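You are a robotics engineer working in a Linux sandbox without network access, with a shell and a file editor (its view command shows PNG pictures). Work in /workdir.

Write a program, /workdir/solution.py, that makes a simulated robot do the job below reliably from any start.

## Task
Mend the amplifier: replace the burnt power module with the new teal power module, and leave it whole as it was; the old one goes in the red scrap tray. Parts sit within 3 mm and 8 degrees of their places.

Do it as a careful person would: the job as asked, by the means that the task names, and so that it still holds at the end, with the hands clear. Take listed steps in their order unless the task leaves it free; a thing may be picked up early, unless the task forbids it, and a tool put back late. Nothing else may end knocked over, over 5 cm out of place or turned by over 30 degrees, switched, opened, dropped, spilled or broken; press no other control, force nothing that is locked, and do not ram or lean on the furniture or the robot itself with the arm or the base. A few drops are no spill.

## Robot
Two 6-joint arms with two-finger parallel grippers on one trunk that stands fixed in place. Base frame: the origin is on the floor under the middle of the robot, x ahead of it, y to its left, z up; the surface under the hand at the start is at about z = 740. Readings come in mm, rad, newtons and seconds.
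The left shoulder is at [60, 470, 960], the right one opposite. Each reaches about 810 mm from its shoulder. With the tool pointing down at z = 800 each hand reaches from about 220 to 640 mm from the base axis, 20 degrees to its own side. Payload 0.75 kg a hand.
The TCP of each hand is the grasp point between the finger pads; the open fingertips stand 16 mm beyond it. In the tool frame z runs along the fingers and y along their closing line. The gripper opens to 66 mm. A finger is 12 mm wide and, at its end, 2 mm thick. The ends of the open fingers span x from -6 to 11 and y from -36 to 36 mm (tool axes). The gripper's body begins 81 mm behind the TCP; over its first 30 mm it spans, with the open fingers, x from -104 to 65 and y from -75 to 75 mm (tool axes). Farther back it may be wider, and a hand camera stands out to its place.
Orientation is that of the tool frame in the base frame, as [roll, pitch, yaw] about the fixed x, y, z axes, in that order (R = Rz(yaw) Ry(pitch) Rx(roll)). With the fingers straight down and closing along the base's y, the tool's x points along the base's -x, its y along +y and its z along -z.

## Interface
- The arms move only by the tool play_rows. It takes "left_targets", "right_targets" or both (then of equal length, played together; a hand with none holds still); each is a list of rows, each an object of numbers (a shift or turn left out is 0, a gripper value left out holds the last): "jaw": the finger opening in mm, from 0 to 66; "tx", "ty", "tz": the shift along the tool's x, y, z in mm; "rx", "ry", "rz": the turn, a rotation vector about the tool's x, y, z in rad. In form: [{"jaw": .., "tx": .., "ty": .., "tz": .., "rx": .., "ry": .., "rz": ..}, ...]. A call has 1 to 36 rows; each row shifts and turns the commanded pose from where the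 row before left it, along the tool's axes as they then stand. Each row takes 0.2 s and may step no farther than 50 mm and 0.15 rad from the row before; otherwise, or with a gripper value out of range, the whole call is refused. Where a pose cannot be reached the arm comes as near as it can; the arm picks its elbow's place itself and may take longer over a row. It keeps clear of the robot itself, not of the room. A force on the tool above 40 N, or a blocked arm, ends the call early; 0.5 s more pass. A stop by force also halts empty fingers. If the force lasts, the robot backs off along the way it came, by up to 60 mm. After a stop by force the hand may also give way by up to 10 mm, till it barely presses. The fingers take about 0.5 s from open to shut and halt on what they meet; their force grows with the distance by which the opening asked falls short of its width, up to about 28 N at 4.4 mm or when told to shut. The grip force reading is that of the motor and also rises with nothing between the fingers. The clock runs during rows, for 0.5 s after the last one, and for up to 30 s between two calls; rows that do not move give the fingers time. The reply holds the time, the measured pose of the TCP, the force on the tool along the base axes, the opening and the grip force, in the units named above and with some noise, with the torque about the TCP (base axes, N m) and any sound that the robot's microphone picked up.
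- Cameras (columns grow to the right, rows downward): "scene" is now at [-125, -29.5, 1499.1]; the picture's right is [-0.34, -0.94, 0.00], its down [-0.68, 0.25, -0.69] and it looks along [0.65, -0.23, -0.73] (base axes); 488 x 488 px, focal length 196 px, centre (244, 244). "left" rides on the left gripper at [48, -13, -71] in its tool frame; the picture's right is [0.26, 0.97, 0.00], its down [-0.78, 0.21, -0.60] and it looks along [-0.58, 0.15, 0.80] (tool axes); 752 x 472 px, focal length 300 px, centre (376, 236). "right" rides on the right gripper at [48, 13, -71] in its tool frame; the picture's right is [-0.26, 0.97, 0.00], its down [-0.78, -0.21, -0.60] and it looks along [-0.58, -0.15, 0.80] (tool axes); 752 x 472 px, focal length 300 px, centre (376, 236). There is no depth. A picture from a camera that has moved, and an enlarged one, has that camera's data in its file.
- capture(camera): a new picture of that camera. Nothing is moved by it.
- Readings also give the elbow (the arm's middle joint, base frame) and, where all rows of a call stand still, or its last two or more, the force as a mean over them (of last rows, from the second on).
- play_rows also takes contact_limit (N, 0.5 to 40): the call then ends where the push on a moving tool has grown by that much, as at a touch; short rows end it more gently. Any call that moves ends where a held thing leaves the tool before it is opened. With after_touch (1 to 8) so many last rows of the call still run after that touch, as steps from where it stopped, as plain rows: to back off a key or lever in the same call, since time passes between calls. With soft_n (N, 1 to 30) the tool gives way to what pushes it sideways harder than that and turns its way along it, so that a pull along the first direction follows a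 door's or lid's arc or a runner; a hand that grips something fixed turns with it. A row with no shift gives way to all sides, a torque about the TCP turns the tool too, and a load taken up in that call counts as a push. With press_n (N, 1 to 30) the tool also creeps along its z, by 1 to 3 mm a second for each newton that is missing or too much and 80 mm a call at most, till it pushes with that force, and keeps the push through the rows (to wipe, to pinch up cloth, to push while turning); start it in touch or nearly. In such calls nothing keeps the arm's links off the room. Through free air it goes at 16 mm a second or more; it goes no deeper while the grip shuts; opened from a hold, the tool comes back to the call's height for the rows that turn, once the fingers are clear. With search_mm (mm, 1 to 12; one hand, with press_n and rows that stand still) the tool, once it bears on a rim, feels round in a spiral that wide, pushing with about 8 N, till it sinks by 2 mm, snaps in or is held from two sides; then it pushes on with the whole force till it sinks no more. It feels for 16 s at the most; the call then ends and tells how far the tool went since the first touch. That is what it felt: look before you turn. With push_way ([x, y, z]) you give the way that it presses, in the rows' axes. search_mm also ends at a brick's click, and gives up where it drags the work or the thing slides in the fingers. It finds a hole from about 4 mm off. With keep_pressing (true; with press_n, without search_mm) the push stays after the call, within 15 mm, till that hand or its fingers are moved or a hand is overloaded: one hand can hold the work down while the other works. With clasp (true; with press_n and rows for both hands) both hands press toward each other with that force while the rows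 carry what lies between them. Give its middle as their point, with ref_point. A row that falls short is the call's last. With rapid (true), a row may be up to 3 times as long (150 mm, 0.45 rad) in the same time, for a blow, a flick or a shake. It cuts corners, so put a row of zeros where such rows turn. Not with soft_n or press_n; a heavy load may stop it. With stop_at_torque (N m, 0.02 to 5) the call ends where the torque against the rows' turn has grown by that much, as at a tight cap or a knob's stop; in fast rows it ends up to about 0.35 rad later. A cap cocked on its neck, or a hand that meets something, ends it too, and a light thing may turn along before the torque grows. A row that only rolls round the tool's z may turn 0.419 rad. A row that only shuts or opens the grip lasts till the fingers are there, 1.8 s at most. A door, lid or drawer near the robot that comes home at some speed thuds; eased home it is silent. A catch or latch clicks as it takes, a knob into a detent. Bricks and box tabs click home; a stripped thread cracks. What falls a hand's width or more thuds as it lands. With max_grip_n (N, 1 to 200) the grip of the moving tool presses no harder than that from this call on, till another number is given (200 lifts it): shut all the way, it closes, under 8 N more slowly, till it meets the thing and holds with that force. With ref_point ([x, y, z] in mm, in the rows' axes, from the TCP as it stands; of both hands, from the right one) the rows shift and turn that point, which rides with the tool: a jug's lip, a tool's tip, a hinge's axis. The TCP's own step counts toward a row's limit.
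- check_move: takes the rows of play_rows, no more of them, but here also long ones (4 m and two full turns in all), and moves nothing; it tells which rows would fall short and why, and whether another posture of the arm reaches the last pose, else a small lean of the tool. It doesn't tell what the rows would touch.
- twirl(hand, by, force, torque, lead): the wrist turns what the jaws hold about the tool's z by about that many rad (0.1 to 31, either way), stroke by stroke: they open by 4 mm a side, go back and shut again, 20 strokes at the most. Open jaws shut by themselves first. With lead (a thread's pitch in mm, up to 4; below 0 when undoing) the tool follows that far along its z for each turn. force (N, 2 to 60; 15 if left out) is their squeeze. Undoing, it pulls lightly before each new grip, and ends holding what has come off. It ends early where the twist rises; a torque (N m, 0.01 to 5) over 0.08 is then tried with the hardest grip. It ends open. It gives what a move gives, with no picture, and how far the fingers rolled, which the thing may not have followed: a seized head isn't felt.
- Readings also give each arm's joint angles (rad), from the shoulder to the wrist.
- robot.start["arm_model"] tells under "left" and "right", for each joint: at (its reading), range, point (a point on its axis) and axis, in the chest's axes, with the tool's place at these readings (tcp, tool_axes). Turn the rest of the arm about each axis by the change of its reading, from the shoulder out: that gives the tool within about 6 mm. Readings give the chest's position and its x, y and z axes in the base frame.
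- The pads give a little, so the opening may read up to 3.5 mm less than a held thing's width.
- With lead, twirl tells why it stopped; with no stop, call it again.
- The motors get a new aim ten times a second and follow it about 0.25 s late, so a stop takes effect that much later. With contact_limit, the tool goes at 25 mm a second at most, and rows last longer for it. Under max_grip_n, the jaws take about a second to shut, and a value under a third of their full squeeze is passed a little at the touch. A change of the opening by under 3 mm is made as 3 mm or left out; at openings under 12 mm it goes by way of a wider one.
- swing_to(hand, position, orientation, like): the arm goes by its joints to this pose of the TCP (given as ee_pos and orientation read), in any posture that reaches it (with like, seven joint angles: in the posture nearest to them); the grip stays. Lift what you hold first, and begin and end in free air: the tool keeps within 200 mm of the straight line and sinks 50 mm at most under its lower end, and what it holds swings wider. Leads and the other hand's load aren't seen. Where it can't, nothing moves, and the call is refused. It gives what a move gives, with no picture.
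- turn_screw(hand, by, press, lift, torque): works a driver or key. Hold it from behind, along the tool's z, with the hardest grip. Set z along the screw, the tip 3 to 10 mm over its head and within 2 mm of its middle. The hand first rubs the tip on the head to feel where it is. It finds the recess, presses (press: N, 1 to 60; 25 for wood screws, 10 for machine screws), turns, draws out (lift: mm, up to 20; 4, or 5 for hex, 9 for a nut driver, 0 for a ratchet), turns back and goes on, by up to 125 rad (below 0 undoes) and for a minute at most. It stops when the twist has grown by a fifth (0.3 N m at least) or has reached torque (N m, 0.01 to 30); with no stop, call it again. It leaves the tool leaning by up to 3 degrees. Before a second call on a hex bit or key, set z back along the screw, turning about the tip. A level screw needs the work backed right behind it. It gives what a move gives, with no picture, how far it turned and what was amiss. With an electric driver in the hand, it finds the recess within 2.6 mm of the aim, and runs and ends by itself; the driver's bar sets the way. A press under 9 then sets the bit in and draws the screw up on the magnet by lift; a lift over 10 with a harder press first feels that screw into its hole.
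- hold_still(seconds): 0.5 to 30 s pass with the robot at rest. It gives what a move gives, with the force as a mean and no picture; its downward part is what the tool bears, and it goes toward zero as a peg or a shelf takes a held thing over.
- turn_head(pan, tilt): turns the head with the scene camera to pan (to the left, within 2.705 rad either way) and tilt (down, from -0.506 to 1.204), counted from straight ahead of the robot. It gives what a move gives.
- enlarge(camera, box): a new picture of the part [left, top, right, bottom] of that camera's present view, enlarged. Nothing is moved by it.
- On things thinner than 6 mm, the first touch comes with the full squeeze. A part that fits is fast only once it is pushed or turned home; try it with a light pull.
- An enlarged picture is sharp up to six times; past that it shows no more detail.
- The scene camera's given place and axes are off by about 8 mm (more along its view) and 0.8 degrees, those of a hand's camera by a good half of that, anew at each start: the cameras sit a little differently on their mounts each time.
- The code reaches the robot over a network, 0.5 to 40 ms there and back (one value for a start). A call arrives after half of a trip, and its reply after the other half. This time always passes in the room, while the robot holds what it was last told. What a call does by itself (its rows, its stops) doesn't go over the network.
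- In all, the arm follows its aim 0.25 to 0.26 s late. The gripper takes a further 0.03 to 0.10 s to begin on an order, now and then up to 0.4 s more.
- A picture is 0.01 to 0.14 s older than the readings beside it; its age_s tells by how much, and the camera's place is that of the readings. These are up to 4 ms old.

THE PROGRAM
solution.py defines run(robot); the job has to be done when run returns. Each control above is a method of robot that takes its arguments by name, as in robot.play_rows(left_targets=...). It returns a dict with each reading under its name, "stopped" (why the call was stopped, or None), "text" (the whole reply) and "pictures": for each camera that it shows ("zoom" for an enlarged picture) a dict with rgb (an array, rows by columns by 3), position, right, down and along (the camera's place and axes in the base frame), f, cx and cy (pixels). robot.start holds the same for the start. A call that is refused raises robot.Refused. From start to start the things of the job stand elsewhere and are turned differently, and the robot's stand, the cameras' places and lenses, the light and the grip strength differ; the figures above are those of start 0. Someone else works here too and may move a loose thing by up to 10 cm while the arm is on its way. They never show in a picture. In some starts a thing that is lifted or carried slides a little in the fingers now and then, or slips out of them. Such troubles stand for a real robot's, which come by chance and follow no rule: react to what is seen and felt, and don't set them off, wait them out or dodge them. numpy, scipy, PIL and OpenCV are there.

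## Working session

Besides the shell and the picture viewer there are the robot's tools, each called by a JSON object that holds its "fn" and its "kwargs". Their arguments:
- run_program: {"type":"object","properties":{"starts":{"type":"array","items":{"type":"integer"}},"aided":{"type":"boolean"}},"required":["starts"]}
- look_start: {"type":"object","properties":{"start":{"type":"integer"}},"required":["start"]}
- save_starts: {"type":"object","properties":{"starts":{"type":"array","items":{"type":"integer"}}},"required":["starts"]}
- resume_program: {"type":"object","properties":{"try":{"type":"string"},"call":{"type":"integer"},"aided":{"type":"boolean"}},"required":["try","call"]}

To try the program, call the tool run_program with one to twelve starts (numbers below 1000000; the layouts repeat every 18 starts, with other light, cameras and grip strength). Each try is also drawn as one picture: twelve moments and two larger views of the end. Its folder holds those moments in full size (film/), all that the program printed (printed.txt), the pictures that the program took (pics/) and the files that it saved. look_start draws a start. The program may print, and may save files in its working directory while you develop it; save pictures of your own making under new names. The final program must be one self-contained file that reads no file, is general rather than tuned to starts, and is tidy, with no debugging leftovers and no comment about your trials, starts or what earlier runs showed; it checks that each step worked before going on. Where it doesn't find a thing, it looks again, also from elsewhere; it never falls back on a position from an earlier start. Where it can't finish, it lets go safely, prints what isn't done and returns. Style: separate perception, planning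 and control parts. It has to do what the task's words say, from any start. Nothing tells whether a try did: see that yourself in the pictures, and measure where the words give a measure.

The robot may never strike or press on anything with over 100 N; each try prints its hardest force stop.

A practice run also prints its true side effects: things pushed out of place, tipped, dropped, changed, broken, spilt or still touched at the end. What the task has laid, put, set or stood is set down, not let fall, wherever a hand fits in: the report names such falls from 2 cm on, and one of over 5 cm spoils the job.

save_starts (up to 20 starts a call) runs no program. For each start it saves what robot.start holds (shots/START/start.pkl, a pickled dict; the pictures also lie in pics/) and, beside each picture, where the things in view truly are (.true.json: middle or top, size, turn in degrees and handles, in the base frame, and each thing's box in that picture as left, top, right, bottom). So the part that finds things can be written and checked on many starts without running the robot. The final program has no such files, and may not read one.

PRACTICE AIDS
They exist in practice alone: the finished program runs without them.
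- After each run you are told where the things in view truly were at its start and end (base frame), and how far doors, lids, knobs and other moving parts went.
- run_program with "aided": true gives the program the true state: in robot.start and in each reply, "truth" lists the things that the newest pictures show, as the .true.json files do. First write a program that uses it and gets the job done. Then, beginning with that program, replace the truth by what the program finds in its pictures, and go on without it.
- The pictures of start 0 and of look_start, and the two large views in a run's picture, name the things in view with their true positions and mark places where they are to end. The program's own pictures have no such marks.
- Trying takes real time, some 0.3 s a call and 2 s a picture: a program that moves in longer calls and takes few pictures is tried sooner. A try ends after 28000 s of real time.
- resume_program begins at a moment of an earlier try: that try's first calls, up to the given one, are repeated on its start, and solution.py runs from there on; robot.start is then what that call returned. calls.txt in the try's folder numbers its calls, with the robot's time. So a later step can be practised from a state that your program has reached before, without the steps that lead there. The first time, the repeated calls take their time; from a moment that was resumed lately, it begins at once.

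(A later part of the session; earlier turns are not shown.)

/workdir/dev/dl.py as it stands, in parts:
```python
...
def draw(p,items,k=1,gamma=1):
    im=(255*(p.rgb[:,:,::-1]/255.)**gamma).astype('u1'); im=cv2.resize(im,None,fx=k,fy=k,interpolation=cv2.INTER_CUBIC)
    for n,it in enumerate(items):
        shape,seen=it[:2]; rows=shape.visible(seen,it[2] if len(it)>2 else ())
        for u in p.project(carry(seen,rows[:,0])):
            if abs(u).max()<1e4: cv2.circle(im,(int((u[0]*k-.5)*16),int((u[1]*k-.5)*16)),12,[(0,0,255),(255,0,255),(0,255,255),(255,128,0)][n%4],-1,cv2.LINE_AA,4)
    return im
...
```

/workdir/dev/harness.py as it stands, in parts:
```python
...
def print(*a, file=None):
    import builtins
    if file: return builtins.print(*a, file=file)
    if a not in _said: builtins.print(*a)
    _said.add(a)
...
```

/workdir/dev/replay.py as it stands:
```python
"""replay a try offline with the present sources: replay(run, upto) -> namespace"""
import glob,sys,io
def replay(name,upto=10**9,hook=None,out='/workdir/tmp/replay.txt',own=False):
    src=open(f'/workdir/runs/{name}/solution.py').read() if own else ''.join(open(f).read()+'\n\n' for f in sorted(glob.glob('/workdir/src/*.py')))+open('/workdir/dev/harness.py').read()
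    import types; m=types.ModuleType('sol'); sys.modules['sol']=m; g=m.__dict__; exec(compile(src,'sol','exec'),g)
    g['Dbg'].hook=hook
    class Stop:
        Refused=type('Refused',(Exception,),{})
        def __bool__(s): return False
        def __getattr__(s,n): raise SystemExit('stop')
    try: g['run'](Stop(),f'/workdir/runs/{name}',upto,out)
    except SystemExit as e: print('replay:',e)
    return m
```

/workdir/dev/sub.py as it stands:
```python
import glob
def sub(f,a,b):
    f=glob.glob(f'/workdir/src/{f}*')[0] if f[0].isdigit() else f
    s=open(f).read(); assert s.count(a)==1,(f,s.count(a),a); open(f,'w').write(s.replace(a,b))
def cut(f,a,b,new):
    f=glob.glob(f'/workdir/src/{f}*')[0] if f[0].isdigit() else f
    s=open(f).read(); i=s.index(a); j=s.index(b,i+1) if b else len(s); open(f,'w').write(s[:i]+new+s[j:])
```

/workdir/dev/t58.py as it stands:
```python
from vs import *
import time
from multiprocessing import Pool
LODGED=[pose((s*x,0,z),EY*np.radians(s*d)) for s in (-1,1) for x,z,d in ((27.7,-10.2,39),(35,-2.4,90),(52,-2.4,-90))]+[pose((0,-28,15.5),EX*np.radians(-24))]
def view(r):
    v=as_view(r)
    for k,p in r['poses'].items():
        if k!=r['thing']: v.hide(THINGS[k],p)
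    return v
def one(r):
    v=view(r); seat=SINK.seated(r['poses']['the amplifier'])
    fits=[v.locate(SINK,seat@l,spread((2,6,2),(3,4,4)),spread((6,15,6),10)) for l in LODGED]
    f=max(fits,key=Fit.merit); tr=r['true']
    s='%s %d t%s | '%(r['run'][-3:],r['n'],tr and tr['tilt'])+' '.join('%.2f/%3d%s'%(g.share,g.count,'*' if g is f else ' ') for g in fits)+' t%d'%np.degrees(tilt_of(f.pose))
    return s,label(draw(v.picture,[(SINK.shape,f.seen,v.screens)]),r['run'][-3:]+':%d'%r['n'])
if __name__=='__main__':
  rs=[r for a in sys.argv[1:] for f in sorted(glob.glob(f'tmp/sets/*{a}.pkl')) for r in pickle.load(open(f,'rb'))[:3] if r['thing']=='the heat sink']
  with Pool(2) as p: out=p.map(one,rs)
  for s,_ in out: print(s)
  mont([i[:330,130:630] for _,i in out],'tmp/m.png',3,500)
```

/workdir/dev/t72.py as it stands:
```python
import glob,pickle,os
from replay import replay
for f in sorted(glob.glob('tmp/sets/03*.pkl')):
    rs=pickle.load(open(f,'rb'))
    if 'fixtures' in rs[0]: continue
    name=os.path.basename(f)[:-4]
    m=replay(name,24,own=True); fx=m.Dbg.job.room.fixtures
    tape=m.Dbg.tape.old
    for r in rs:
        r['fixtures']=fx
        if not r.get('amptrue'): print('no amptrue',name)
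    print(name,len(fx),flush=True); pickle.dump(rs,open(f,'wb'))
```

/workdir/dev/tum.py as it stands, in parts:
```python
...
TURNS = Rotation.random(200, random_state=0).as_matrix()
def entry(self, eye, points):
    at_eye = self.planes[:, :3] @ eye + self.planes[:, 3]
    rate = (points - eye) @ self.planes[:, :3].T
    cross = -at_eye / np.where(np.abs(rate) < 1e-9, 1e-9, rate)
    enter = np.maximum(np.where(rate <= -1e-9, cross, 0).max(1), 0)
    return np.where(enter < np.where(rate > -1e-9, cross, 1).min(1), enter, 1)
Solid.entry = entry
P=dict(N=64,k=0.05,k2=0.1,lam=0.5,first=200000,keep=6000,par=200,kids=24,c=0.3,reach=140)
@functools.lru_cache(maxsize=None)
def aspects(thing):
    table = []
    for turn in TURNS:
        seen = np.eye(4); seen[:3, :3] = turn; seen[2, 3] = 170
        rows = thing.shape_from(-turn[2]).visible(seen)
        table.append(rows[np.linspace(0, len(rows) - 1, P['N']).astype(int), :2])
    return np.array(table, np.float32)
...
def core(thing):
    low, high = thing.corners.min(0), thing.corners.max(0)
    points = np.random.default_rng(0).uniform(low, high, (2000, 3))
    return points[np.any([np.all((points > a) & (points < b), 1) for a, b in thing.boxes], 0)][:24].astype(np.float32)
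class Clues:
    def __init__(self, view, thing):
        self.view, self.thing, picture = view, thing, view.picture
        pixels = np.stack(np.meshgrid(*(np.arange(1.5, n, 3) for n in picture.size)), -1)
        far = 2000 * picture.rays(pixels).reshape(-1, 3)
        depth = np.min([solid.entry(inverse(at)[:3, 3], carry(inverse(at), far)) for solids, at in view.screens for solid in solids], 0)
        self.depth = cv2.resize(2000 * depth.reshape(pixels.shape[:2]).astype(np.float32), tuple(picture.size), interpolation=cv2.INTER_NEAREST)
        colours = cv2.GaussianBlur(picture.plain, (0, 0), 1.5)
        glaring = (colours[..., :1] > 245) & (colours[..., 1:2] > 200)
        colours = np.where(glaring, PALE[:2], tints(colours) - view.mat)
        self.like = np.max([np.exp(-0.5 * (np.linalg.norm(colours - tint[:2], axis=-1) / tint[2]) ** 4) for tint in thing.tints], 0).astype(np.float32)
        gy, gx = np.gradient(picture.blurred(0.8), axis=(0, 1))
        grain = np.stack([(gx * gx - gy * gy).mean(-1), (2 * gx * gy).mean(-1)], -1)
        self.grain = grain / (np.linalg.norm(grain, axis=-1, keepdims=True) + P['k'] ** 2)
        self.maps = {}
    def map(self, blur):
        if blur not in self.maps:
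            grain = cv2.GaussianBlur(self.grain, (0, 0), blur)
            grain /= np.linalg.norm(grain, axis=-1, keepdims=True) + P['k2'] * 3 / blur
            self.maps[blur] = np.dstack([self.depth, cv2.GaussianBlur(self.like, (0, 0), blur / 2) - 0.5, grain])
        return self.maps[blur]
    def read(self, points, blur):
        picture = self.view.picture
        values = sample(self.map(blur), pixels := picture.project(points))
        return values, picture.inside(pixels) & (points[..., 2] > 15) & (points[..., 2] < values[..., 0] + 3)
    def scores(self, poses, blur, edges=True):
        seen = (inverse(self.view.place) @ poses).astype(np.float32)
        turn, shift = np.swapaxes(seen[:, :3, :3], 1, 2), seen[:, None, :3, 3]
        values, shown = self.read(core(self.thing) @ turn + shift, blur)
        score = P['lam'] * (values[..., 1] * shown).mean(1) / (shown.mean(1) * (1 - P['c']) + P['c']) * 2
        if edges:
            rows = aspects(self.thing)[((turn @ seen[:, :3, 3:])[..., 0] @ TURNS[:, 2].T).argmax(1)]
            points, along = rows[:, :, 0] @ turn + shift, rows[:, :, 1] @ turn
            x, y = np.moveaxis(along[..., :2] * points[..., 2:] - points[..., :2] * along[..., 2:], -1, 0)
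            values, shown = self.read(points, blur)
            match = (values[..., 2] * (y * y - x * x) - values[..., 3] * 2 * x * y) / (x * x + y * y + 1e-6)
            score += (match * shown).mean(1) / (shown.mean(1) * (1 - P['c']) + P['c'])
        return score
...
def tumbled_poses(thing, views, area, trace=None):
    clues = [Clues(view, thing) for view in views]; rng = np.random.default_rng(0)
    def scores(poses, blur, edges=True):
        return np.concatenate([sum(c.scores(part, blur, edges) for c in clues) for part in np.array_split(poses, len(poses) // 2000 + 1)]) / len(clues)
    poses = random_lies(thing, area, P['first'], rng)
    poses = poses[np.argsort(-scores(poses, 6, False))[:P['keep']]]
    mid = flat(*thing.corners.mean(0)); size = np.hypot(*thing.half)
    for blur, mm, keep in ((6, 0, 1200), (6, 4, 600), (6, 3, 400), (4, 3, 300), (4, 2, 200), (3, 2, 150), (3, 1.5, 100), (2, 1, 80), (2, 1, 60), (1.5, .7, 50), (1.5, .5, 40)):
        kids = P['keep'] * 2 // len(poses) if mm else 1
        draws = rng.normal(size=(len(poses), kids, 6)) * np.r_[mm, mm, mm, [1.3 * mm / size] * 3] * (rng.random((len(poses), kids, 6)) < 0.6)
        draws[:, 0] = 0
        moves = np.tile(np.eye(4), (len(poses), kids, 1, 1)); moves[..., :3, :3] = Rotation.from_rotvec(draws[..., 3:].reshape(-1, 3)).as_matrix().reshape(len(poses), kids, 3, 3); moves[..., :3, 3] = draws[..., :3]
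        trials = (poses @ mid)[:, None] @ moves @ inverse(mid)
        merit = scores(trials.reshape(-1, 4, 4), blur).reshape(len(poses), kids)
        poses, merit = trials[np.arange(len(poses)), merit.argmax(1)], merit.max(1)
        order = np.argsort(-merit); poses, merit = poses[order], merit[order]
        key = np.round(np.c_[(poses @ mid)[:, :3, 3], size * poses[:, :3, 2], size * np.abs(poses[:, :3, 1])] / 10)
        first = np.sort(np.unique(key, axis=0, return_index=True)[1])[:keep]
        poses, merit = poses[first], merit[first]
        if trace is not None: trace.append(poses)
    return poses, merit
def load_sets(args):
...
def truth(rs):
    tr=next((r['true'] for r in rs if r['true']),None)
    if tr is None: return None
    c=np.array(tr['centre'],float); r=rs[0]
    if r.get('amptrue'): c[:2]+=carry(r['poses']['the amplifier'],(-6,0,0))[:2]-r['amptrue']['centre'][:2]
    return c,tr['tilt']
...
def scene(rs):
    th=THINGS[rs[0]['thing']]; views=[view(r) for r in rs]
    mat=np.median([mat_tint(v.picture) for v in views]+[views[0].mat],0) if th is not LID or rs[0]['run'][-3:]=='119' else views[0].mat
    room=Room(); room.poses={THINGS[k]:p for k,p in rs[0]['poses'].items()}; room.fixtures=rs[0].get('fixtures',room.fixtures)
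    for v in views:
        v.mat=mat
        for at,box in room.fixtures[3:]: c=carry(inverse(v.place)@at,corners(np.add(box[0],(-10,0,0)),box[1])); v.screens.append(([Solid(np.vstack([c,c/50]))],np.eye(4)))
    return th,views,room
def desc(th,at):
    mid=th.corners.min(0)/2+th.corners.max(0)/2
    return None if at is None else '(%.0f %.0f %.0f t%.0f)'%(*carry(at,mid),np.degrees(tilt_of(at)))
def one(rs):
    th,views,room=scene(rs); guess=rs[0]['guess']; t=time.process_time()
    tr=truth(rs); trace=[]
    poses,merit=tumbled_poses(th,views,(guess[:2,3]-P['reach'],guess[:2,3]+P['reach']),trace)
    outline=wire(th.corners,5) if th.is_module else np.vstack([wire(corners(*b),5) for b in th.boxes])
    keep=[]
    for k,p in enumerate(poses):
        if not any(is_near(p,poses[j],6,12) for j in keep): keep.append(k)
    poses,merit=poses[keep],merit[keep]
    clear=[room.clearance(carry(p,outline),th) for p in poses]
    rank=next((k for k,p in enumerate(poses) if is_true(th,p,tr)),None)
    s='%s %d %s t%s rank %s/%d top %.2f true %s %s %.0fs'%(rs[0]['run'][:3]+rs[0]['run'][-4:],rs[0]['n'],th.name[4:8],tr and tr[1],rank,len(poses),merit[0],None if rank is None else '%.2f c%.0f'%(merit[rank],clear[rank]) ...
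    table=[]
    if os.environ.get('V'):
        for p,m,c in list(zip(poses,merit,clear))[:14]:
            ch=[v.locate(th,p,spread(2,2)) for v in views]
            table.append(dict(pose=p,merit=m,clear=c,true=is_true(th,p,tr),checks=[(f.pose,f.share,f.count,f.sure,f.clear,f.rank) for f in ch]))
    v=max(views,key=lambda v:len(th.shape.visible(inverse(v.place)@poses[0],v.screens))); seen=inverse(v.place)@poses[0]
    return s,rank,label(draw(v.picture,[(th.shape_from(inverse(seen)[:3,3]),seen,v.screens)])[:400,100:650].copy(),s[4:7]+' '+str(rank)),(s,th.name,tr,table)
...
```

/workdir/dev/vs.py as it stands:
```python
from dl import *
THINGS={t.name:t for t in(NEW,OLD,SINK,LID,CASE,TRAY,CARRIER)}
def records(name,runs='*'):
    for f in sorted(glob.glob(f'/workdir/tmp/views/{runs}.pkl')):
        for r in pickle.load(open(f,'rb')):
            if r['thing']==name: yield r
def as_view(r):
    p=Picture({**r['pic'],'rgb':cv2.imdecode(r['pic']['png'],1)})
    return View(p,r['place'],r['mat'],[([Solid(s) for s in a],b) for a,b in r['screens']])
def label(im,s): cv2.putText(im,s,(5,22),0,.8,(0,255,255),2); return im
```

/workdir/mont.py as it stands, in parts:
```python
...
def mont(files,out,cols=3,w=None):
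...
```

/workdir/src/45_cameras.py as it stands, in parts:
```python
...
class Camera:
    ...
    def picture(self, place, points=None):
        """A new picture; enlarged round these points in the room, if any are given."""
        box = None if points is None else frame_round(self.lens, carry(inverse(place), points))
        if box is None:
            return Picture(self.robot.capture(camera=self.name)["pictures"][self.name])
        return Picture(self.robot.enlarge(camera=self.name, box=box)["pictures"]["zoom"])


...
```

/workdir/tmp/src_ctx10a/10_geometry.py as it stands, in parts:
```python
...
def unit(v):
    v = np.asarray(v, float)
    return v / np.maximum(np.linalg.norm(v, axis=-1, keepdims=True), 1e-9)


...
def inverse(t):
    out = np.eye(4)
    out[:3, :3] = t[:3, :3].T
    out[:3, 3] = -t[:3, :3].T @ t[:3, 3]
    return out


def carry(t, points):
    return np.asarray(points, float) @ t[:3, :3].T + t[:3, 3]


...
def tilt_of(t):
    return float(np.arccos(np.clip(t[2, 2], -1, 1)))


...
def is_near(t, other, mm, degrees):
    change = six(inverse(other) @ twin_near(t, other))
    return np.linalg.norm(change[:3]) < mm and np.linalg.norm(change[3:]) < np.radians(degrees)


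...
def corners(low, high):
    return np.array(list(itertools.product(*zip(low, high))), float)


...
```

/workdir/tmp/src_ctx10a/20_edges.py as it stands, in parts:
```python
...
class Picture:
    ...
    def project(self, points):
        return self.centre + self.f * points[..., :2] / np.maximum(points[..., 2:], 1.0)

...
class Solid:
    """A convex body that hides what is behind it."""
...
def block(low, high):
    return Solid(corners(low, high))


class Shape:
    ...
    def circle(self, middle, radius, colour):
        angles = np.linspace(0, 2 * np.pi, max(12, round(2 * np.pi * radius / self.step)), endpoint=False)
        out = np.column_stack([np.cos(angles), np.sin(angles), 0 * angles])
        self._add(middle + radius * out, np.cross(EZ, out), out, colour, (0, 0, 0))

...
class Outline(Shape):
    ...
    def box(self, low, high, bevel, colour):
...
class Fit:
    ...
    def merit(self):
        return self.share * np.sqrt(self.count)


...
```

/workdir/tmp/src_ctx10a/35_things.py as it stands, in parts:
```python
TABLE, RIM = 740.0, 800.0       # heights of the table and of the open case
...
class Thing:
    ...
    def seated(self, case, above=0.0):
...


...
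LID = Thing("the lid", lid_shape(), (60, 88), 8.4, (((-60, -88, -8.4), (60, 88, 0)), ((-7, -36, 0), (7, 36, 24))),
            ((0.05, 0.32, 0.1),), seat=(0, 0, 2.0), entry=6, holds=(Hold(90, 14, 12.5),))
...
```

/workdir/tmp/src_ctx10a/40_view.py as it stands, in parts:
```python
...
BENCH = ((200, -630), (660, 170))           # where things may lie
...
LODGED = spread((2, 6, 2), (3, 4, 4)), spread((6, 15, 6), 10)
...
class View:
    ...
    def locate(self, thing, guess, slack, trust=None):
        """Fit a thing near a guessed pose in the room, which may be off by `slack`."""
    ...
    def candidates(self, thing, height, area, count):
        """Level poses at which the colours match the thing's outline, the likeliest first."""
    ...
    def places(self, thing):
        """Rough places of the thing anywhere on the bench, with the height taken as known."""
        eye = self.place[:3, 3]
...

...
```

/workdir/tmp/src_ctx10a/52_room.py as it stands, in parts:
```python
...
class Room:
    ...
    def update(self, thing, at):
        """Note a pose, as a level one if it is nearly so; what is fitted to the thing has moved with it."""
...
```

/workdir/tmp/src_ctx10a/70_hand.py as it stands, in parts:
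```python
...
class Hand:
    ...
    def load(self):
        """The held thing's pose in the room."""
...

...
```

```bash
cd /workdir && tail -n +7 /tmp/bash_jobs.1000/fccf45a77b3d/stdout; tail -3 /tmp/bash_jobs.1000/fccf45a77b3d/stderr; cat > dev/t73.py <<'E'
from tum import *
T=pickle.load(open('tmp/tables.pkl','rb'))
for s,name,tr,table in T:
    th=THINGS[name]
    def sup(c): return [k for k in c['checks'] if k[3] and is_near(k[0],c['pose'],7,12)]
    line=[]
    for k,c in enumerate(table):
        if k<2 or len(sup(c))>1 and k<14:
            line.append('%s%d m%.2f c%.0f t%.0f %s'%('*' if c['true'] else '',k,c['merit'],c['clear'],np.degrees(tilt_of(c['pose'])),'/'.join('%d'%(100*x[1])+('' if x[4] else 'p') for x in sup(c))))
    tt=[c for c in table if c['true']]
    if not(table[0]['true'] and len(sup(table[0]))>1 and not any(len(sup(c))>1 and not c['true'] for c in table)): print(s[:20],'|',' | '.join(line[:5]))
E
PYTHONPATH=$PYTHONPATH:dev:. python3 dev/t73.py
```

```text
035t127 74 heat t0 rank None/30 top 0.66 true None [4, 2, 0, 0] 4s
037t114 471 heat t29 rank 10/37 top 0.75 true 0.69 c-3 [1, 1, 0, 1] 4s
040t142 47 lid t25 rank 7/34 top 0.78 true 0.75 c-7 [4, 5, 7, 5] 4s
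041t158 88 heat t168 rank 1/26 top 0.96 true 0.94 c0 [11, 20, 12, 7] 4s
042t161 130 new  t180 rank None/32 top 0.67 true None [0, 0, 0, 0] 4s
042t164 114 new  t90 rank 1/27 top 0.85 true 0.81 c1 [28, 19, 11, 5] 4s
first 48 top10 53 any 55 of 60
real	6m24.890s
user	12m33.204s
sys	0m2.486s
033t105 142 burn t18 | 0 m0.95 c-16 t56  | 1 m0.94 c-13 t58 
033t105 178 burn t18 | 0 m1.11 c-17 t104 98/100 | 1 m1.05 c4 t26  | *3 m1.04 c-7 t178 87/93
033t105 272 new  t90 | 0 m1.07 c-5 t82  | 1 m1.06 c-8 t83 89/87/91 | 2 m1.05 c-6 t107 72/80 | 4 m1.04 c5 t77 81/87
034t111 70 heat t38  | *0 m1.07 c-1 t38 82/81/85 | 1 m1.03 c-19 t89 89/91/89 | 3 m1.01 c-5 t66 80/70 | 4 m1.01 c-16 t101 83/86 | 8 m0.99 c-5 t94 85p/93
034t111 265 new  t7  | *0 m1.12 c-5 t8 86/88/80 | *1 m1.10 c-5 t15 84/76/75 | 2 m1.09 c-5 t27 81/78/72 | *3 m1.07 c-1 t6 87/88/80
034t114 174 new  t90 | 0 m0.70 c-1 t55  | 1 m0.67 c-1 t57 
034t115 214 new  t18 | 0 m0.31 c-15 t42  | 1 m0.30 c-16 t41 
035t118 78 heat t39  | *0 m1.17 c0 t39 96/97/92 | 1 m1.09 c-5 t53 88/85/80 | 2 m1.08 c-12 t119 76/97/74 | 3 m1.05 c-6 t119 77/92 | 10 m1.00 c-11 t54 81/74/79
035t119 107 heat t40 | *0 m1.17 c-1 t41 90/83/97 | 1 m1.12 c-11 t118 98/86 | 3 m1.09 c-20 t62 81/86 | 6 m1.06 c-5 t58 78/75/93 | 8 m1.01 c-11 t72 87/94/73
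035t120 72 heat t169 | *0 m0.94 c-5 t168 98p/79 | *1 m0.92 c1 t170 97p/91 | *2 m0.89 c-2 t160 97p/91 | *5 m0.78 c5 t164 93p/91 | 7 m0.75 c-8 t144 87p/73
035t122 76 heat t90  | 0 m0.99 c-1 t55 80/95/91 | 1 m0.88 c-1 t55 83/76 | 2 m0.88 c-1 t125 75/83 | 4 m0.87 c-1 t55 71/87 | 7 m0.86 c-3 t126 74/79
035t123 86 heat t39  | *0 m1.18 c-0 t38 88/70/74 | *1 m1.07 c-5 t41 88/79/75 | 2 m1.05 c-22 t95 79/80 | 7 m1.02 c-5 t61 73/70/71 | 9 m1.01 c-12 t90 82/83
035t124 82 heat t25  | *0 m1.28 c0 t25 99/99/100 | *1 m1.17 c-4 t36  | 11 m1.04 c-7 t70 80/100
035t125 77 heat t0 r | *0 m1.24 c-2 t1 99/97/98 | 1 m1.17 c-14 t177 81/99/74 | 2 m1.09 c-21 t94 85/71 | 5 m1.04 c-14 t167 78/98/87 | 7 m1.02 c-5 t96 88/77
035t126 71 heat t38  | *0 m1.18 c-1 t36 80/77/76 | 1 m1.09 c-20 t96 98/79 | 12 m1.01 c-7 t53 70/71
035t127 74 heat t0 r | 0 m0.66 c-6 t74  | 1 m0.63 c-6 t75 
035t129 81 heat t0 r | *0 m1.27 c1 t0 96/98/99 | *1 m1.19 c5 t5 96/98/99 | 3 m1.16 c-2 t168 73/80 | 7 m1.10 c-9 t69 77/93
036t118 75 heat t40  | *0 m1.14 c1 t39 84/86/86 | *1 m1.08 c-5 t49 88/74 | 2 m1.03 c-12 t125 92/78 | 3 m1.00 c-5 t62 80/76 | 6 m0.96 c-7 t131 85/91
036t119 80 heat t34  | *0 m1.18 c-0 t35 94/94/97 | *1 m1.05 c-5 t44 76/90/77 | *3 m1.00 c-5 t40 77/78 | 7 m0.98 c-5 t43 70/90/78 | 9 m0.97 c-5 t54 77/89
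036t124 82 heat t25  | *0 m1.20 c-0 t26 98/100/100 | *1 m1.18 c-6 t34 86/100/79 | 2 m1.06 c-6 t24 71/76 | 11 m0.99 c-5 t120 88/87
037t114 471 heat t29 | 0 m0.75 c26 t31 73/73 | 1 m0.75 c33 t141  | 5 m0.71 c30 t31 81/78 | *10 m0.69 c-3 t26 81/97/100p
037t132 81 heat t0 r | *0 m1.25 c-2 t5 98 | 1 m1.20 c-6 t93 91
040t142 47 lid t25 r | 0 m0.78 c-22 t28  | 1 m0.77 c-9 t30 73p | *7 m0.75 c-7 t26 83/85/78
041t147 88 heat t25  | *0 m1.19 c-3 t27 99/100/99 | *1 m1.07 c-6 t35 82 | 3 m0.96 c-6 t19 75/71 | 4 m0.96 c-6 t21 79/84 | 10 m0.91 c-6 t18 71/70
041t148 82 heat t29  | *0 m1.20 c0 t30 98/100/100 | *1 m1.06 c-4 t30 98/100/100 | 6 m1.01 c-6 t28 75/70
041t151 84 heat t75  | *0 m0.91 c-1 t79 85/87 | 1 m0.82 c-3 t92  | 3 m0.74 c-1 t96 82/80/72 | 6 m0.70 c-1 t103 82/79/72 | 10 m0.69 c-5 t89 73/71
041t152 93 heat t0 r | *0 m0.94 c0 t1 100/100p/100 | 1 m0.84 c-4 t16 85 | 2 m0.81 c-16 t53 82/85 | 7 m0.75 c-20 t50 100/82 | 11 m0.74 c-3 t19 73/76p
041t153 91 heat t180 | *0 m1.19 c1 t178 100/95/93 | 1 m1.10 c-4 t165 90 | 5 m0.95 c-17 t161 76/91 | 11 m0.89 c1 t168 100/91
041t155 83 heat t0 r | *0 m1.22 c0 t1 97/100/95 | 1 m1.04 c-1 t20  | 2 m1.03 c-1 t68 70/77
041t157 81 heat t25  | *0 m1.23 c-1 t27 99/100/100 | *1 m1.12 c-5 t37 84 | 2 m1.03 c-6 t29 71/71 | *8 m0.99 c1 t27 73/76 | 11 m0.98 c-4 t154 85/70/72
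041t158 88 heat t168 | 0 m0.96 c-10 t162 84 | *1 m0.94 c0 t168 95p/92/74 | 2 m0.88 c-7 t173 86/72 | 10 m0.75 c-2 t16 81p/72p | 11 m0.74 c-6 t112 88p/82
042t159 124 new  t0  | *0 m1.14 c-1 t3 95/88/86 | 1 m1.05 c-5 t15  | 3 m1.01 c-4 t25 74/74
042t160 146 new  t0  | *0 m1.12 c-1 t3 94/92/91 | 1 m1.04 c-4 t12 94/94/91
042t161 130 new  t18 | 0 m0.67 c-15 t13 72 | 1 m0.65 c-4 t17 
042t163 122 new  t90 | *0 m0.55 c-2 t89  | *1 m0.50 c-3 t98 99/100p | *6 m0.47 c4 t99 99/100p | 12 m0.45 c-15 t22 73/70p
042t164 114 new  t90 | 0 m0.85 c-1 t58 91 | *1 m0.81 c1 t97 75/77 | 4 m0.76 c-5 t94 71/82
042t168 115 new  t67 | *0 m0.96 c-1 t70 100 | 1 m0.91 c-7 t81 80 | *5 m0.84 c-4 t72 86/77 | *10 m0.82 c-3 t73 88/100 | *11 m0.82 c-2 t77 85/72
```

```bash
cd /workdir && cat > tmp/ed.py <<'E'
from sub import *
f='dev/tum.py'
sub(f,"c=carry(inverse(v.place)@at,corners(np.add(box[0],(-10,0,0)),box[1])); v.screens.append(([Solid(np.vstack([c,c/50]))],np.eye(4)))","v.screens.append(([block(*box)],inverse(v.place)@at))")
cut(f,"        depth = np.min([solid.entry","        colours = cv2.Gauss",'''        depths = np.array([np.full(len(far), 0.999)] + [solid.entry(inverse(at)[:3, 3], carry(inverse(at), far)) for solids, at in view.screens for solid in solids])
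        self.depth, behind = (cv2.resize(v.reshape(pixels.shape[:2]).astype(np.float32), tuple(picture.size), interpolation=cv2.INTER_NEAREST) for v in (2000 * depths.min(0), depths.argmin(0)))
        behind = behind.astype(int)
''')
sub(f,"        gy, gx = np.grad","        self.like -= P['bg'] * (np.bincount(behind.ravel(), self.like.ravel()) / (np.bincount(behind.ravel()) + P['small']))[behind].astype(np.float32)\n        gy, gx = np.grad")
sub(f,"blur / 2) - 0.5","blur / 2) - P['base']")
sub(f,"reach=140)","reach=140,bg=1,small=3000,base=0.4,sunk=0.03,pop=1)")
sub(f,"len(poses) // 2000 + 1)]) / len(clues)","len(poses) // 2000 + 1)]) / len(clues) - P['sunk'] * np.maximum(TABLE - 2 - (poses[:, 2, :3] @ thing.corners.T).min(1) - poses[:, 2, 3], 0)")
sub(f,"    rank=next((k","    ok=[k for k,c in enumerate(clear) if -9<c<12] or [0]; poses,merit,clear=poses[ok],merit[ok],np.array(clear)[ok]\n    rank=next((k")
sub(f,"return_index=True)[1])[:keep]","return_index=True)[1])[:int(keep*P['pop'])]")
sub('dev/t72.py',"if 'fixtures'","if not rs or 'fixtures'")
E
PYTHONPATH=$PYTHONPATH:dev:. python3 tmp/ed.py; PYTHONPATH=$PYTHONPATH:dev:. python3 dev/t72.py 2>&1 | grep -v replay | sort | uniq | tr '\n' ';'; export OMP_NUM_THREADS=1 OPENBLAS_NUM_THREADS=1; time Q=1 PYTHONPATH=$PYTHONPATH:dev:. python3 dev/tum.py 0
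```

```text
036_start124 4;036_start125 4;036_start128 4;037_start114 6;037_start132 6;033t105 178 burn t180 rank 2/26 top 1.15 true 1.11 c-2 [30, 7, 5, 2] 3s
034t114 174 new  t90 rank None/30 top 0.69 true None [20, 4, 0, 0] 4s
034t115 214 new  t180 rank 12/13 top 0.26 true 0.17 c-6 [2, 2, 0, 0] 4s
035t122 76 heat t90 rank None/30 top 0.74 true None [2, 0, 0, 0] 4s
035t127 74 heat t0 rank 29/35 top 0.50 true 0.25 c4 [17, 3, 3, 3] 4s
037t114 471 heat t29 rank 1/27 top 0.59 true 0.57 c-3 [6, 1, 2, 1] 4s
040t139 74 lid t0 rank None/28 top 0.47 true None [0, 0, 0, 0] 5s
040t142 47 lid t25 rank 13/25 top 0.48 true 0.44 c-2 [2, 2, 2, 1] 5s
040t143 48 lid t3 rank None/21 top 0.48 true None [0, 0, 0, 0] 5s
040t144 47 lid t0 rank None/33 top 0.40 true None [0, 0, 0, 0] 5s
040t146 51 lid t0 rank None/20 top 0.40 true None [0, 0, 0, 0] 5s
042t161 130 new  t180 rank None/8 top 0.59 true None [9, 4, 0, 0] 4s
042t164 114 new  t90 rank 3/35 top 0.75 true 0.70 c2 [27, 17, 4, 5] 4s
first 47 top10 50 any 53 of 60
real	2m14.701s
user	4m22.589s
sys	0m2.717s
```

```bash
cd /workdir && cat > tmp/ed.py <<'E'
from sub import *
f='dev/tum.py'
sub(f,"room.fixtures=rs[0].get('fixtures',room.fixtures)","room.fixtures+=rs[0]['fixtures'][3:][-1:]")
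sub(f,"self.like -= P['bg'] * (np","self.like -= (P['bg'] * (thing is not LID) if P['bg'] else behind == len(depths) - 1) * (np")
E
PYTHONPATH=$PYTHONPATH:dev:. python3 tmp/ed.py; export OMP_NUM_THREADS=1 OPENBLAS_NUM_THREADS=1 PYTHONPATH=$PYTHONPATH:dev:.; for p in "dict(bg=1)" "dict(bg=0)" "dict(bg=0,keep=12000,pop=2,first=300000)"; do echo $p; P=$p Q=1 python3 dev/tum.py 0; done
```

```text
dict(bg=1)
033t105 178 burn t180 rank 2/26 top 1.15 true 1.11 c-2 [30, 7, 5, 2] 3s
034t114 174 new  t90 rank None/30 top 0.69 true None [20, 4, 0, 0] 4s
034t115 214 new  t180 rank 12/13 top 0.26 true 0.17 c-6 [2, 2, 0, 0] 4s
035t122 76 heat t90 rank None/30 top 0.74 true None [2, 0, 0, 0] 4s
035t127 74 heat t0 rank 29/35 top 0.50 true 0.25 c4 [17, 3, 3, 3] 4s
037t114 471 heat t29 rank 2/30 top 0.56 true 0.53 c-4 [6, 1, 1, 3] 4s
040t142 47 lid t25 rank 4/29 top 0.83 true 0.81 c-2 [4, 11, 5, 4] 5s
042t161 130 new  t180 rank None/8 top 0.59 true None [9, 4, 0, 0] 4s
042t164 114 new  t90 rank 3/35 top 0.75 true 0.70 c2 [27, 17, 4, 5] 4s
first 51 top10 55 any 57 of 60
dict(bg=0)
033t105 142 burn t180 rank 2/32 top 1.01 true 0.98 c-2 [14, 4, 1, 1] 4s
033t105 178 burn t180 rank 2/25 top 1.19 true 1.15 c-2 [28, 6, 3, 1] 3s
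034t114 174 new  t90 rank None/32 top 0.81 true None [23, 7, 2, 0] 4s
035t122 76 heat t90 rank None/28 top 1.08 true None [5, 1, 0, 0] 4s
035t127 74 heat t0 rank None/28 top 0.76 true None [2, 0, 0, 0] 5s
042t161 130 new  t180 rank None/17 top 0.72 true None [0, 0, 0, 0] 4s
042t164 114 new  t90 rank 1/30 top 0.93 true 0.90 c-1 [34, 22, 10, 6] 4s
first 53 top10 56 any 56 of 60
dict(bg=0,keep=12000,pop=2,first=300000)
033t105 142 burn t180 rank 6/63 top 1.00 true 0.97 c-2 [22, 5, 1, 1] 8s
033t105 178 burn t180 rank 3/50 top 1.19 true 1.17 c-2 [33, 8, 3, 3] 5s
034t114 174 new  t90 rank None/62 top 0.81 true None [47, 16, 6, 2] 7s
035t122 76 heat t90 rank None/54 top 1.07 true None [15, 1, 0, 0] 7s
035t127 74 heat t0 rank None/56 top 0.76 true None [2, 0, 0, 0] 7s
037t114 471 heat t29 rank 1/59 top 0.82 true 0.82 c0 [3, 4, 2, 5] 7s
042t161 130 new  t180 rank None/48 top 0.73 true None [1, 0, 0, 0] 7s
042t163 122 new  t90 rank 1/53 top 0.58 true 0.57 c6 [35, 26, 11, 14] 7s
first 52 top10 56 any 56 of 60
```

```bash
cd /workdir && cat > dev/t74.py <<'E'
from tum import *
P.update(bg=0)
rs=load_sets(['035_start122'])[0]; th,views,room=scene(rs); guess=rs[0]['guess']
lod=[th.seated(rs[0]['poses']['the amplifier'])@l for l in th.lodgings]
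f=max((views[1].locate(th,l,*LODGED) for l in lod),key=lambda f:f.rank); print(desc(th,f.pose),f.share)
poses,merit=tumbled_poses(th,views,(guess[:2,3]-140,guess[:2,3]+140)); cl=[Clues(v,th) for v in views]
ps=np.array([f.pose,poses[0]])
for b in (6,3,1.5):
    print(b,[(c.scores(ps,b).round(2).tolist(),c.scores(ps,b,False).round(2).tolist()) for c in cl])
ims=[draw(v.picture,[(th.shape,inverse(v.place)@p,v.screens)])[100:400,150:600] for p in ps for v in views]
mont(ims,'tmp/m.png',3,560)
E
PYTHONPATH=$PYTHONPATH:dev:. python3 dev/t74.py
```

```text
(441 -39 770 t90) 0.9963636363636363
6 [([0.96, 1.01], [0.23, 0.5]), ([0.52, 1.18], [-0.08, 0.52]), ([0.48, 1.22], [-0.11, 0.44])]
3 [([0.91, 0.99], [0.22, 0.51]), ([0.6, 1.22], [-0.09, 0.55]), ([0.56, 1.21], [-0.11, 0.49])]
1.5 [([0.83, 0.95], [0.22, 0.52]), ([0.61, 1.16], [-0.09, 0.55]), ([0.57, 1.15], [-0.11, 0.51])]
```

View /workdir/tmp/m.png

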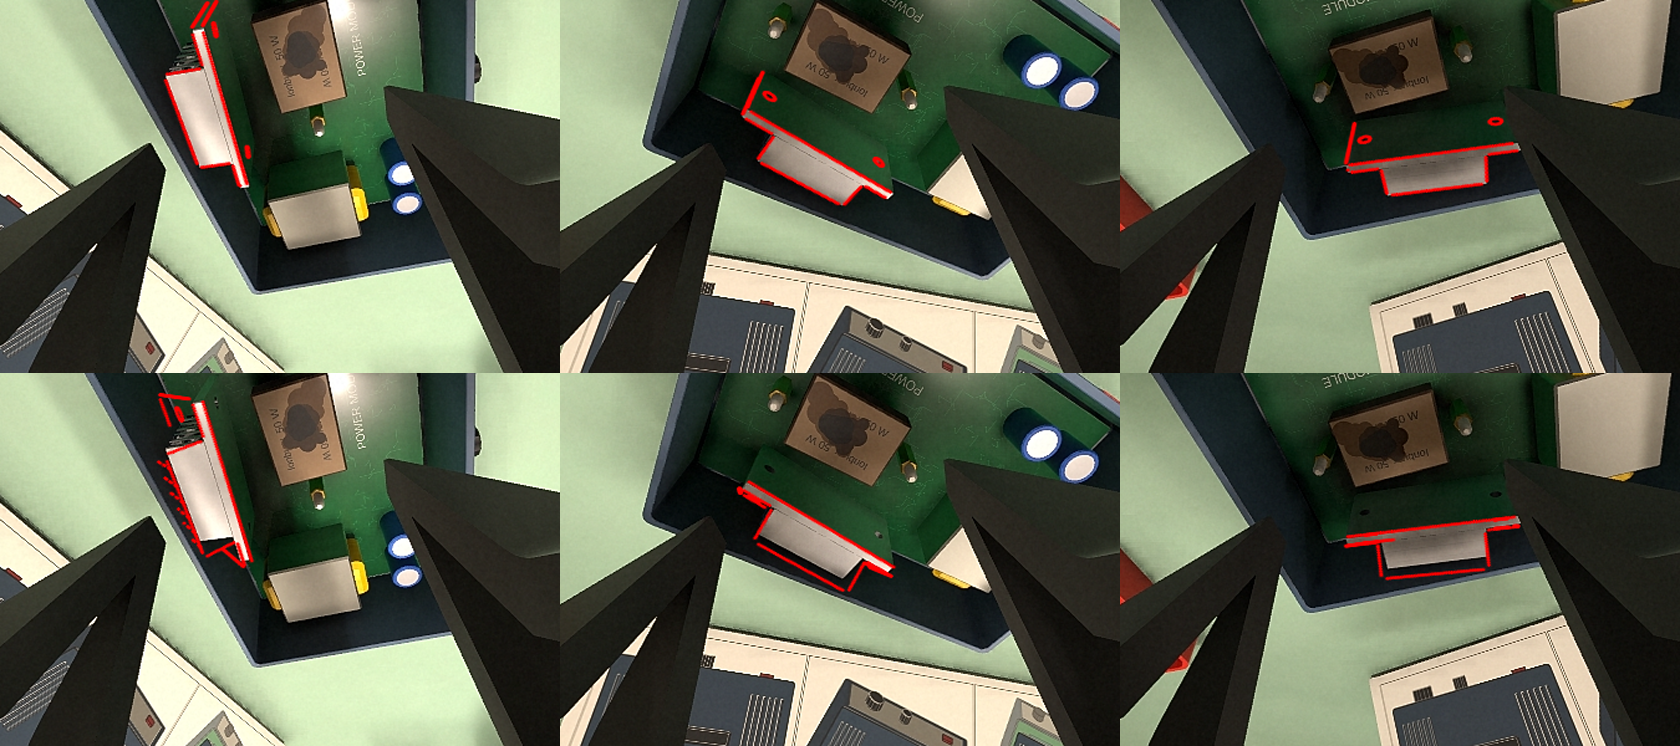

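```bash
cd /workdir && cat > tmp/ed.py <<'E'
from sub import *
f='dev/tum.py'
sub(f,"class Clues:","""@functools.lru_cache(maxsize=None)
def tops(thing):
    points = core(thing)
    out = np.array([eye + (points - eye) * np.min([solid.entry(eye, points) for solid in thing.solids], 0)[:, None] for eye in -300 * TURNS[:, 2]], np.float32)
    out[:, :P['vol']] = points[:P['vol']]
    return out
class Clues:""")
sub(f,"self.read(core(self.thing) @ turn","self.read(tops(self.thing)[(poses[:, 2, :3] @ TURNS[:, 2].T).argmin(1)] @ turn")
sub(f,"bg=1,","bg=0,vol=0,")
E
PYTHONPATH=$PYTHONPATH:dev:. python3 tmp/ed.py; export OMP_NUM_THREADS=1 OPENBLAS_NUM_THREADS=1 PYTHONPATH=$PYTHONPATH:dev:.; for p in "dict(vol=0)" "dict(vol=8)" "dict(vol=8,lam=0.3)"; do echo $p; P=$p Q=1 python3 dev/tum.py 0; done
```

```text
dict(vol=0)
033t105 142 burn t180 rank 12/32 top 1.00 true 0.95 c-2 [15, 2, 1, 1] 4s
033t105 178 burn t180 rank 2/24 top 1.21 true 1.17 c-1 [27, 7, 6, 2] 3s
034t114 174 new  t90 rank 12/36 top 0.86 true 0.79 c-1 [22, 10, 3, 2] 4s
034t115 214 new  t180 rank None/22 top 0.33 true None [5, 3, 2, 2] 4s
035t127 74 heat t0 rank None/23 top 0.76 true None [2, 0, 0, 0] 4s
037t114 471 heat t29 rank None/35 top 0.86 true None [0, 0, 0, 0] 4s
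040t142 47 lid t25 rank 1/22 top 0.84 true 0.83 c-2 [4, 6, 7, 4] 5s
042t161 130 new  t180 rank None/21 top 0.71 true None [0, 0, 0, 0] 4s
first 52 top10 54 any 56 of 60
dict(vol=8)
033t105 142 burn t180 rank 6/30 top 0.99 true 0.96 c-2 [15, 2, 1, 1] 5s
033t105 178 burn t180 rank 1/29 top 1.21 true 1.19 c-2 [29, 5, 4, 2] 3s
034t114 174 new  t90 rank 23/33 top 0.85 true 0.73 c3 [24, 10, 4, 3] 5s
035t122 76 heat t90 rank 1/24 top 1.04 true 1.04 c-1 [22, 23, 5, 3] 5s
035t127 74 heat t0 rank None/24 top 0.72 true None [2, 0, 0, 0] 4s
037t114 471 heat t29 rank 8/31 top 0.80 true 0.74 c-5 [2, 0, 1, 1] 5s
042t161 130 new  t180 rank None/24 top 0.70 true None [0, 0, 0, 0] 5s
first 53 top10 57 any 58 of 60
dict(vol=8,lam=0.3)
033t105 178 burn t180 rank 3/28 top 1.00 true 0.96 c-2 [28, 10, 3, 2] 3s
034t114 174 new  t90 rank 9/34 top 0.67 true 0.62 c-1 [22, 9, 5, 4] 4s
034t115 214 new  t180 rank 1/16 top 0.26 true 0.26 c-6 [3, 5, 3, 2] 4s
035t127 74 heat t0 rank None/31 top 0.56 true None [2, 1, 0, 0] 4s
037t114 471 heat t29 rank None/29 top 0.67 true None [2, 1, 1, 1] 5s
042t161 130 new  t180 rank None/15 top 0.59 true None [0, 0, 0, 0] 5s
first 54 top10 57 any 57 of 60
```

```bash
cd /workdir && cat > dev/t75.py <<'E'
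from tum import *
from multiprocessing import Pool
P.update(eval(os.environ.get('P','{}')))
def one(f):
    rs=pickle.load(open(f,'rb')); tr=truth(rs); th,views,room=scene(rs[-1:]); v=views[0]; v.mat=rs[-1]['mat']
    poses,merit=tumbled_poses(th,views,np.array(BENCH)); mid=th.corners.min(0)/2+th.corners.max(0)/2
    eye=v.place[:3,3]
    def miss(p): return np.linalg.norm(np.cross(unit(p-eye),tr[0]-eye))
    keep=[]
    for k,p in enumerate(poses):
        if all(np.linalg.norm((p-poses[j])[:2,3])>50 for j in keep): keep.append(k)
    lim=25+th.half[0]/2
    r1=next((n for n,k in enumerate(keep) if miss(carry(poses[k],mid))<lim),None)
    c=list(v.candidates(th,TABLE+20,BENCH,6)); r2=next((n for n,p in enumerate(c) if miss(p[:3,3])<lim),None)
    c3=list(v.places(th)); r3=next((n for n,p in enumerate(c3) if miss(p[:3,3])<lim),None)
    im=draw(v.picture,[(th.shape,inverse(v.place)@poses[k],v.screens) for k in keep[:3]])
    cv2.circle(im,tuple(v.picture.project(carry(inverse(v.place),tr[0])).astype(int)),18,(255,255,255),1)
    return '%s %s t%s search %s/%d cand %s/%d places %s/%d %s'%(f[-7:-4],th.name[4:8],tr[1],r1,len(keep),r2,len(c),r3,len(c3),merit[keep[:4]]),label(im[len(im)//5:-len(im)//5],f[-7:-4]),r1
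cv2.setNumThreads(1)
with Pool(2) as p: out=p.map(one,sorted(glob.glob('tmp/sets/04*.pkl')))
for s,_,_ in out: print(s)
mont([i for _,i,r in out if r!=0][:9],'tmp/m.png',3,600)
E
export OMP_NUM_THREADS=1 OPENBLAS_NUM_THREADS=1 PYTHONPATH=$PYTHONPATH:dev:.; P="dict(lam=0.4)" python3 dev/t75.py
```

```text
139 lid t0 search 0/2 cand 0/1 places 0/2 [1.06 0.98]
140 lid t5 search 0/3 cand 0/1 places 0/2 [1.06 0.99 0.94]
141 lid t25 search 0/2 cand 0/1 places 0/3 [1.11 0.85]
142 lid t25 search 0/2 cand 0/1 places 0/3 [0.99 0.88]
143 lid t3 search 0/5 cand 0/1 places 0/1 [1.21 1.19 1.08 1.05]
144 lid t0 search 0/3 cand 0/1 places 0/2 [1.2  1.01 0.99]
145 lid t14 search 0/1 cand 0/1 places 0/2 [0.94]
146 lid t0 search 0/2 cand 0/1 places 0/1 [1.1  0.98]
147 heat t25 search None/9 cand 3/6 places 0/3 [1.27 1.24 1.22 1.16]
148 heat t29 search 3/10 cand 1/6 places 0/3 [1.25 1.24 1.24 1.21]
149 heat t180 search 3/7 cand 0/6 places 0/3 [1.25 1.23 1.22 1.15]
150 heat t92 search None/7 cand 3/6 places 0/3 [1.25 1.25 1.22 1.2 ]
151 heat t75 search None/6 cand 3/6 places 0/3 [1.26 1.23 1.19 1.12]
152 heat t0 search 9/11 cand 0/6 places 0/2 [1.25 1.19 1.19 1.18]
153 heat t180 search 4/11 cand 0/6 places None/3 [1.25 1.25 1.23 1.23]
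154 heat t27 search None/8 cand 0/6 places 0/3 [1.26 1.24 1.22 1.22]
155 heat t0 search 3/6 cand 3/6 places 0/3 [1.27 1.25 1.19 1.15]
156 heat t15 search None/5 cand 5/6 places 0/3 [1.26 1.23 1.22 1.14]
157 heat t25 search 3/9 cand 1/6 places 0/3 [1.27 1.25 1.24 1.23]
158 heat t168 search None/5 cand 1/6 places 0/3 [1.26 1.24 1.24 1.19]
159 new  t0 search None/4 cand 0/6 places 0/3 [1.16 1.11 1.07 1.07]
160 new  t0 search None/2 cand 0/6 places 0/3 [1.16 1.11]
161 new  t180 search None/3 cand 0/6 places 0/3 [1.16 1.12 1.09]
162 new  t0 search 4/5 cand 0/6 places 0/1 [1.17 1.12 1.1  1.09]
163 new  t90 search None/5 cand 5/6 places None/3 [1.16 1.13 1.11 1.1 ]
164 new  t90 search 3/4 cand 4/6 places 0/3 [1.13 1.1  1.08 1.07]
165 new  t180 search None/3 cand 5/6 places None/3 [1.16 1.1  1.07]
166 new  t0 search None/2 cand None/6 places None/3 [1.16 1.11]
167 new  t57 search None/2 cand None/6 places None/3 [1.15 1.11]
168 new  t67 search None/3 cand None/6 places None/3 [1.16 1.12 1.07]
```

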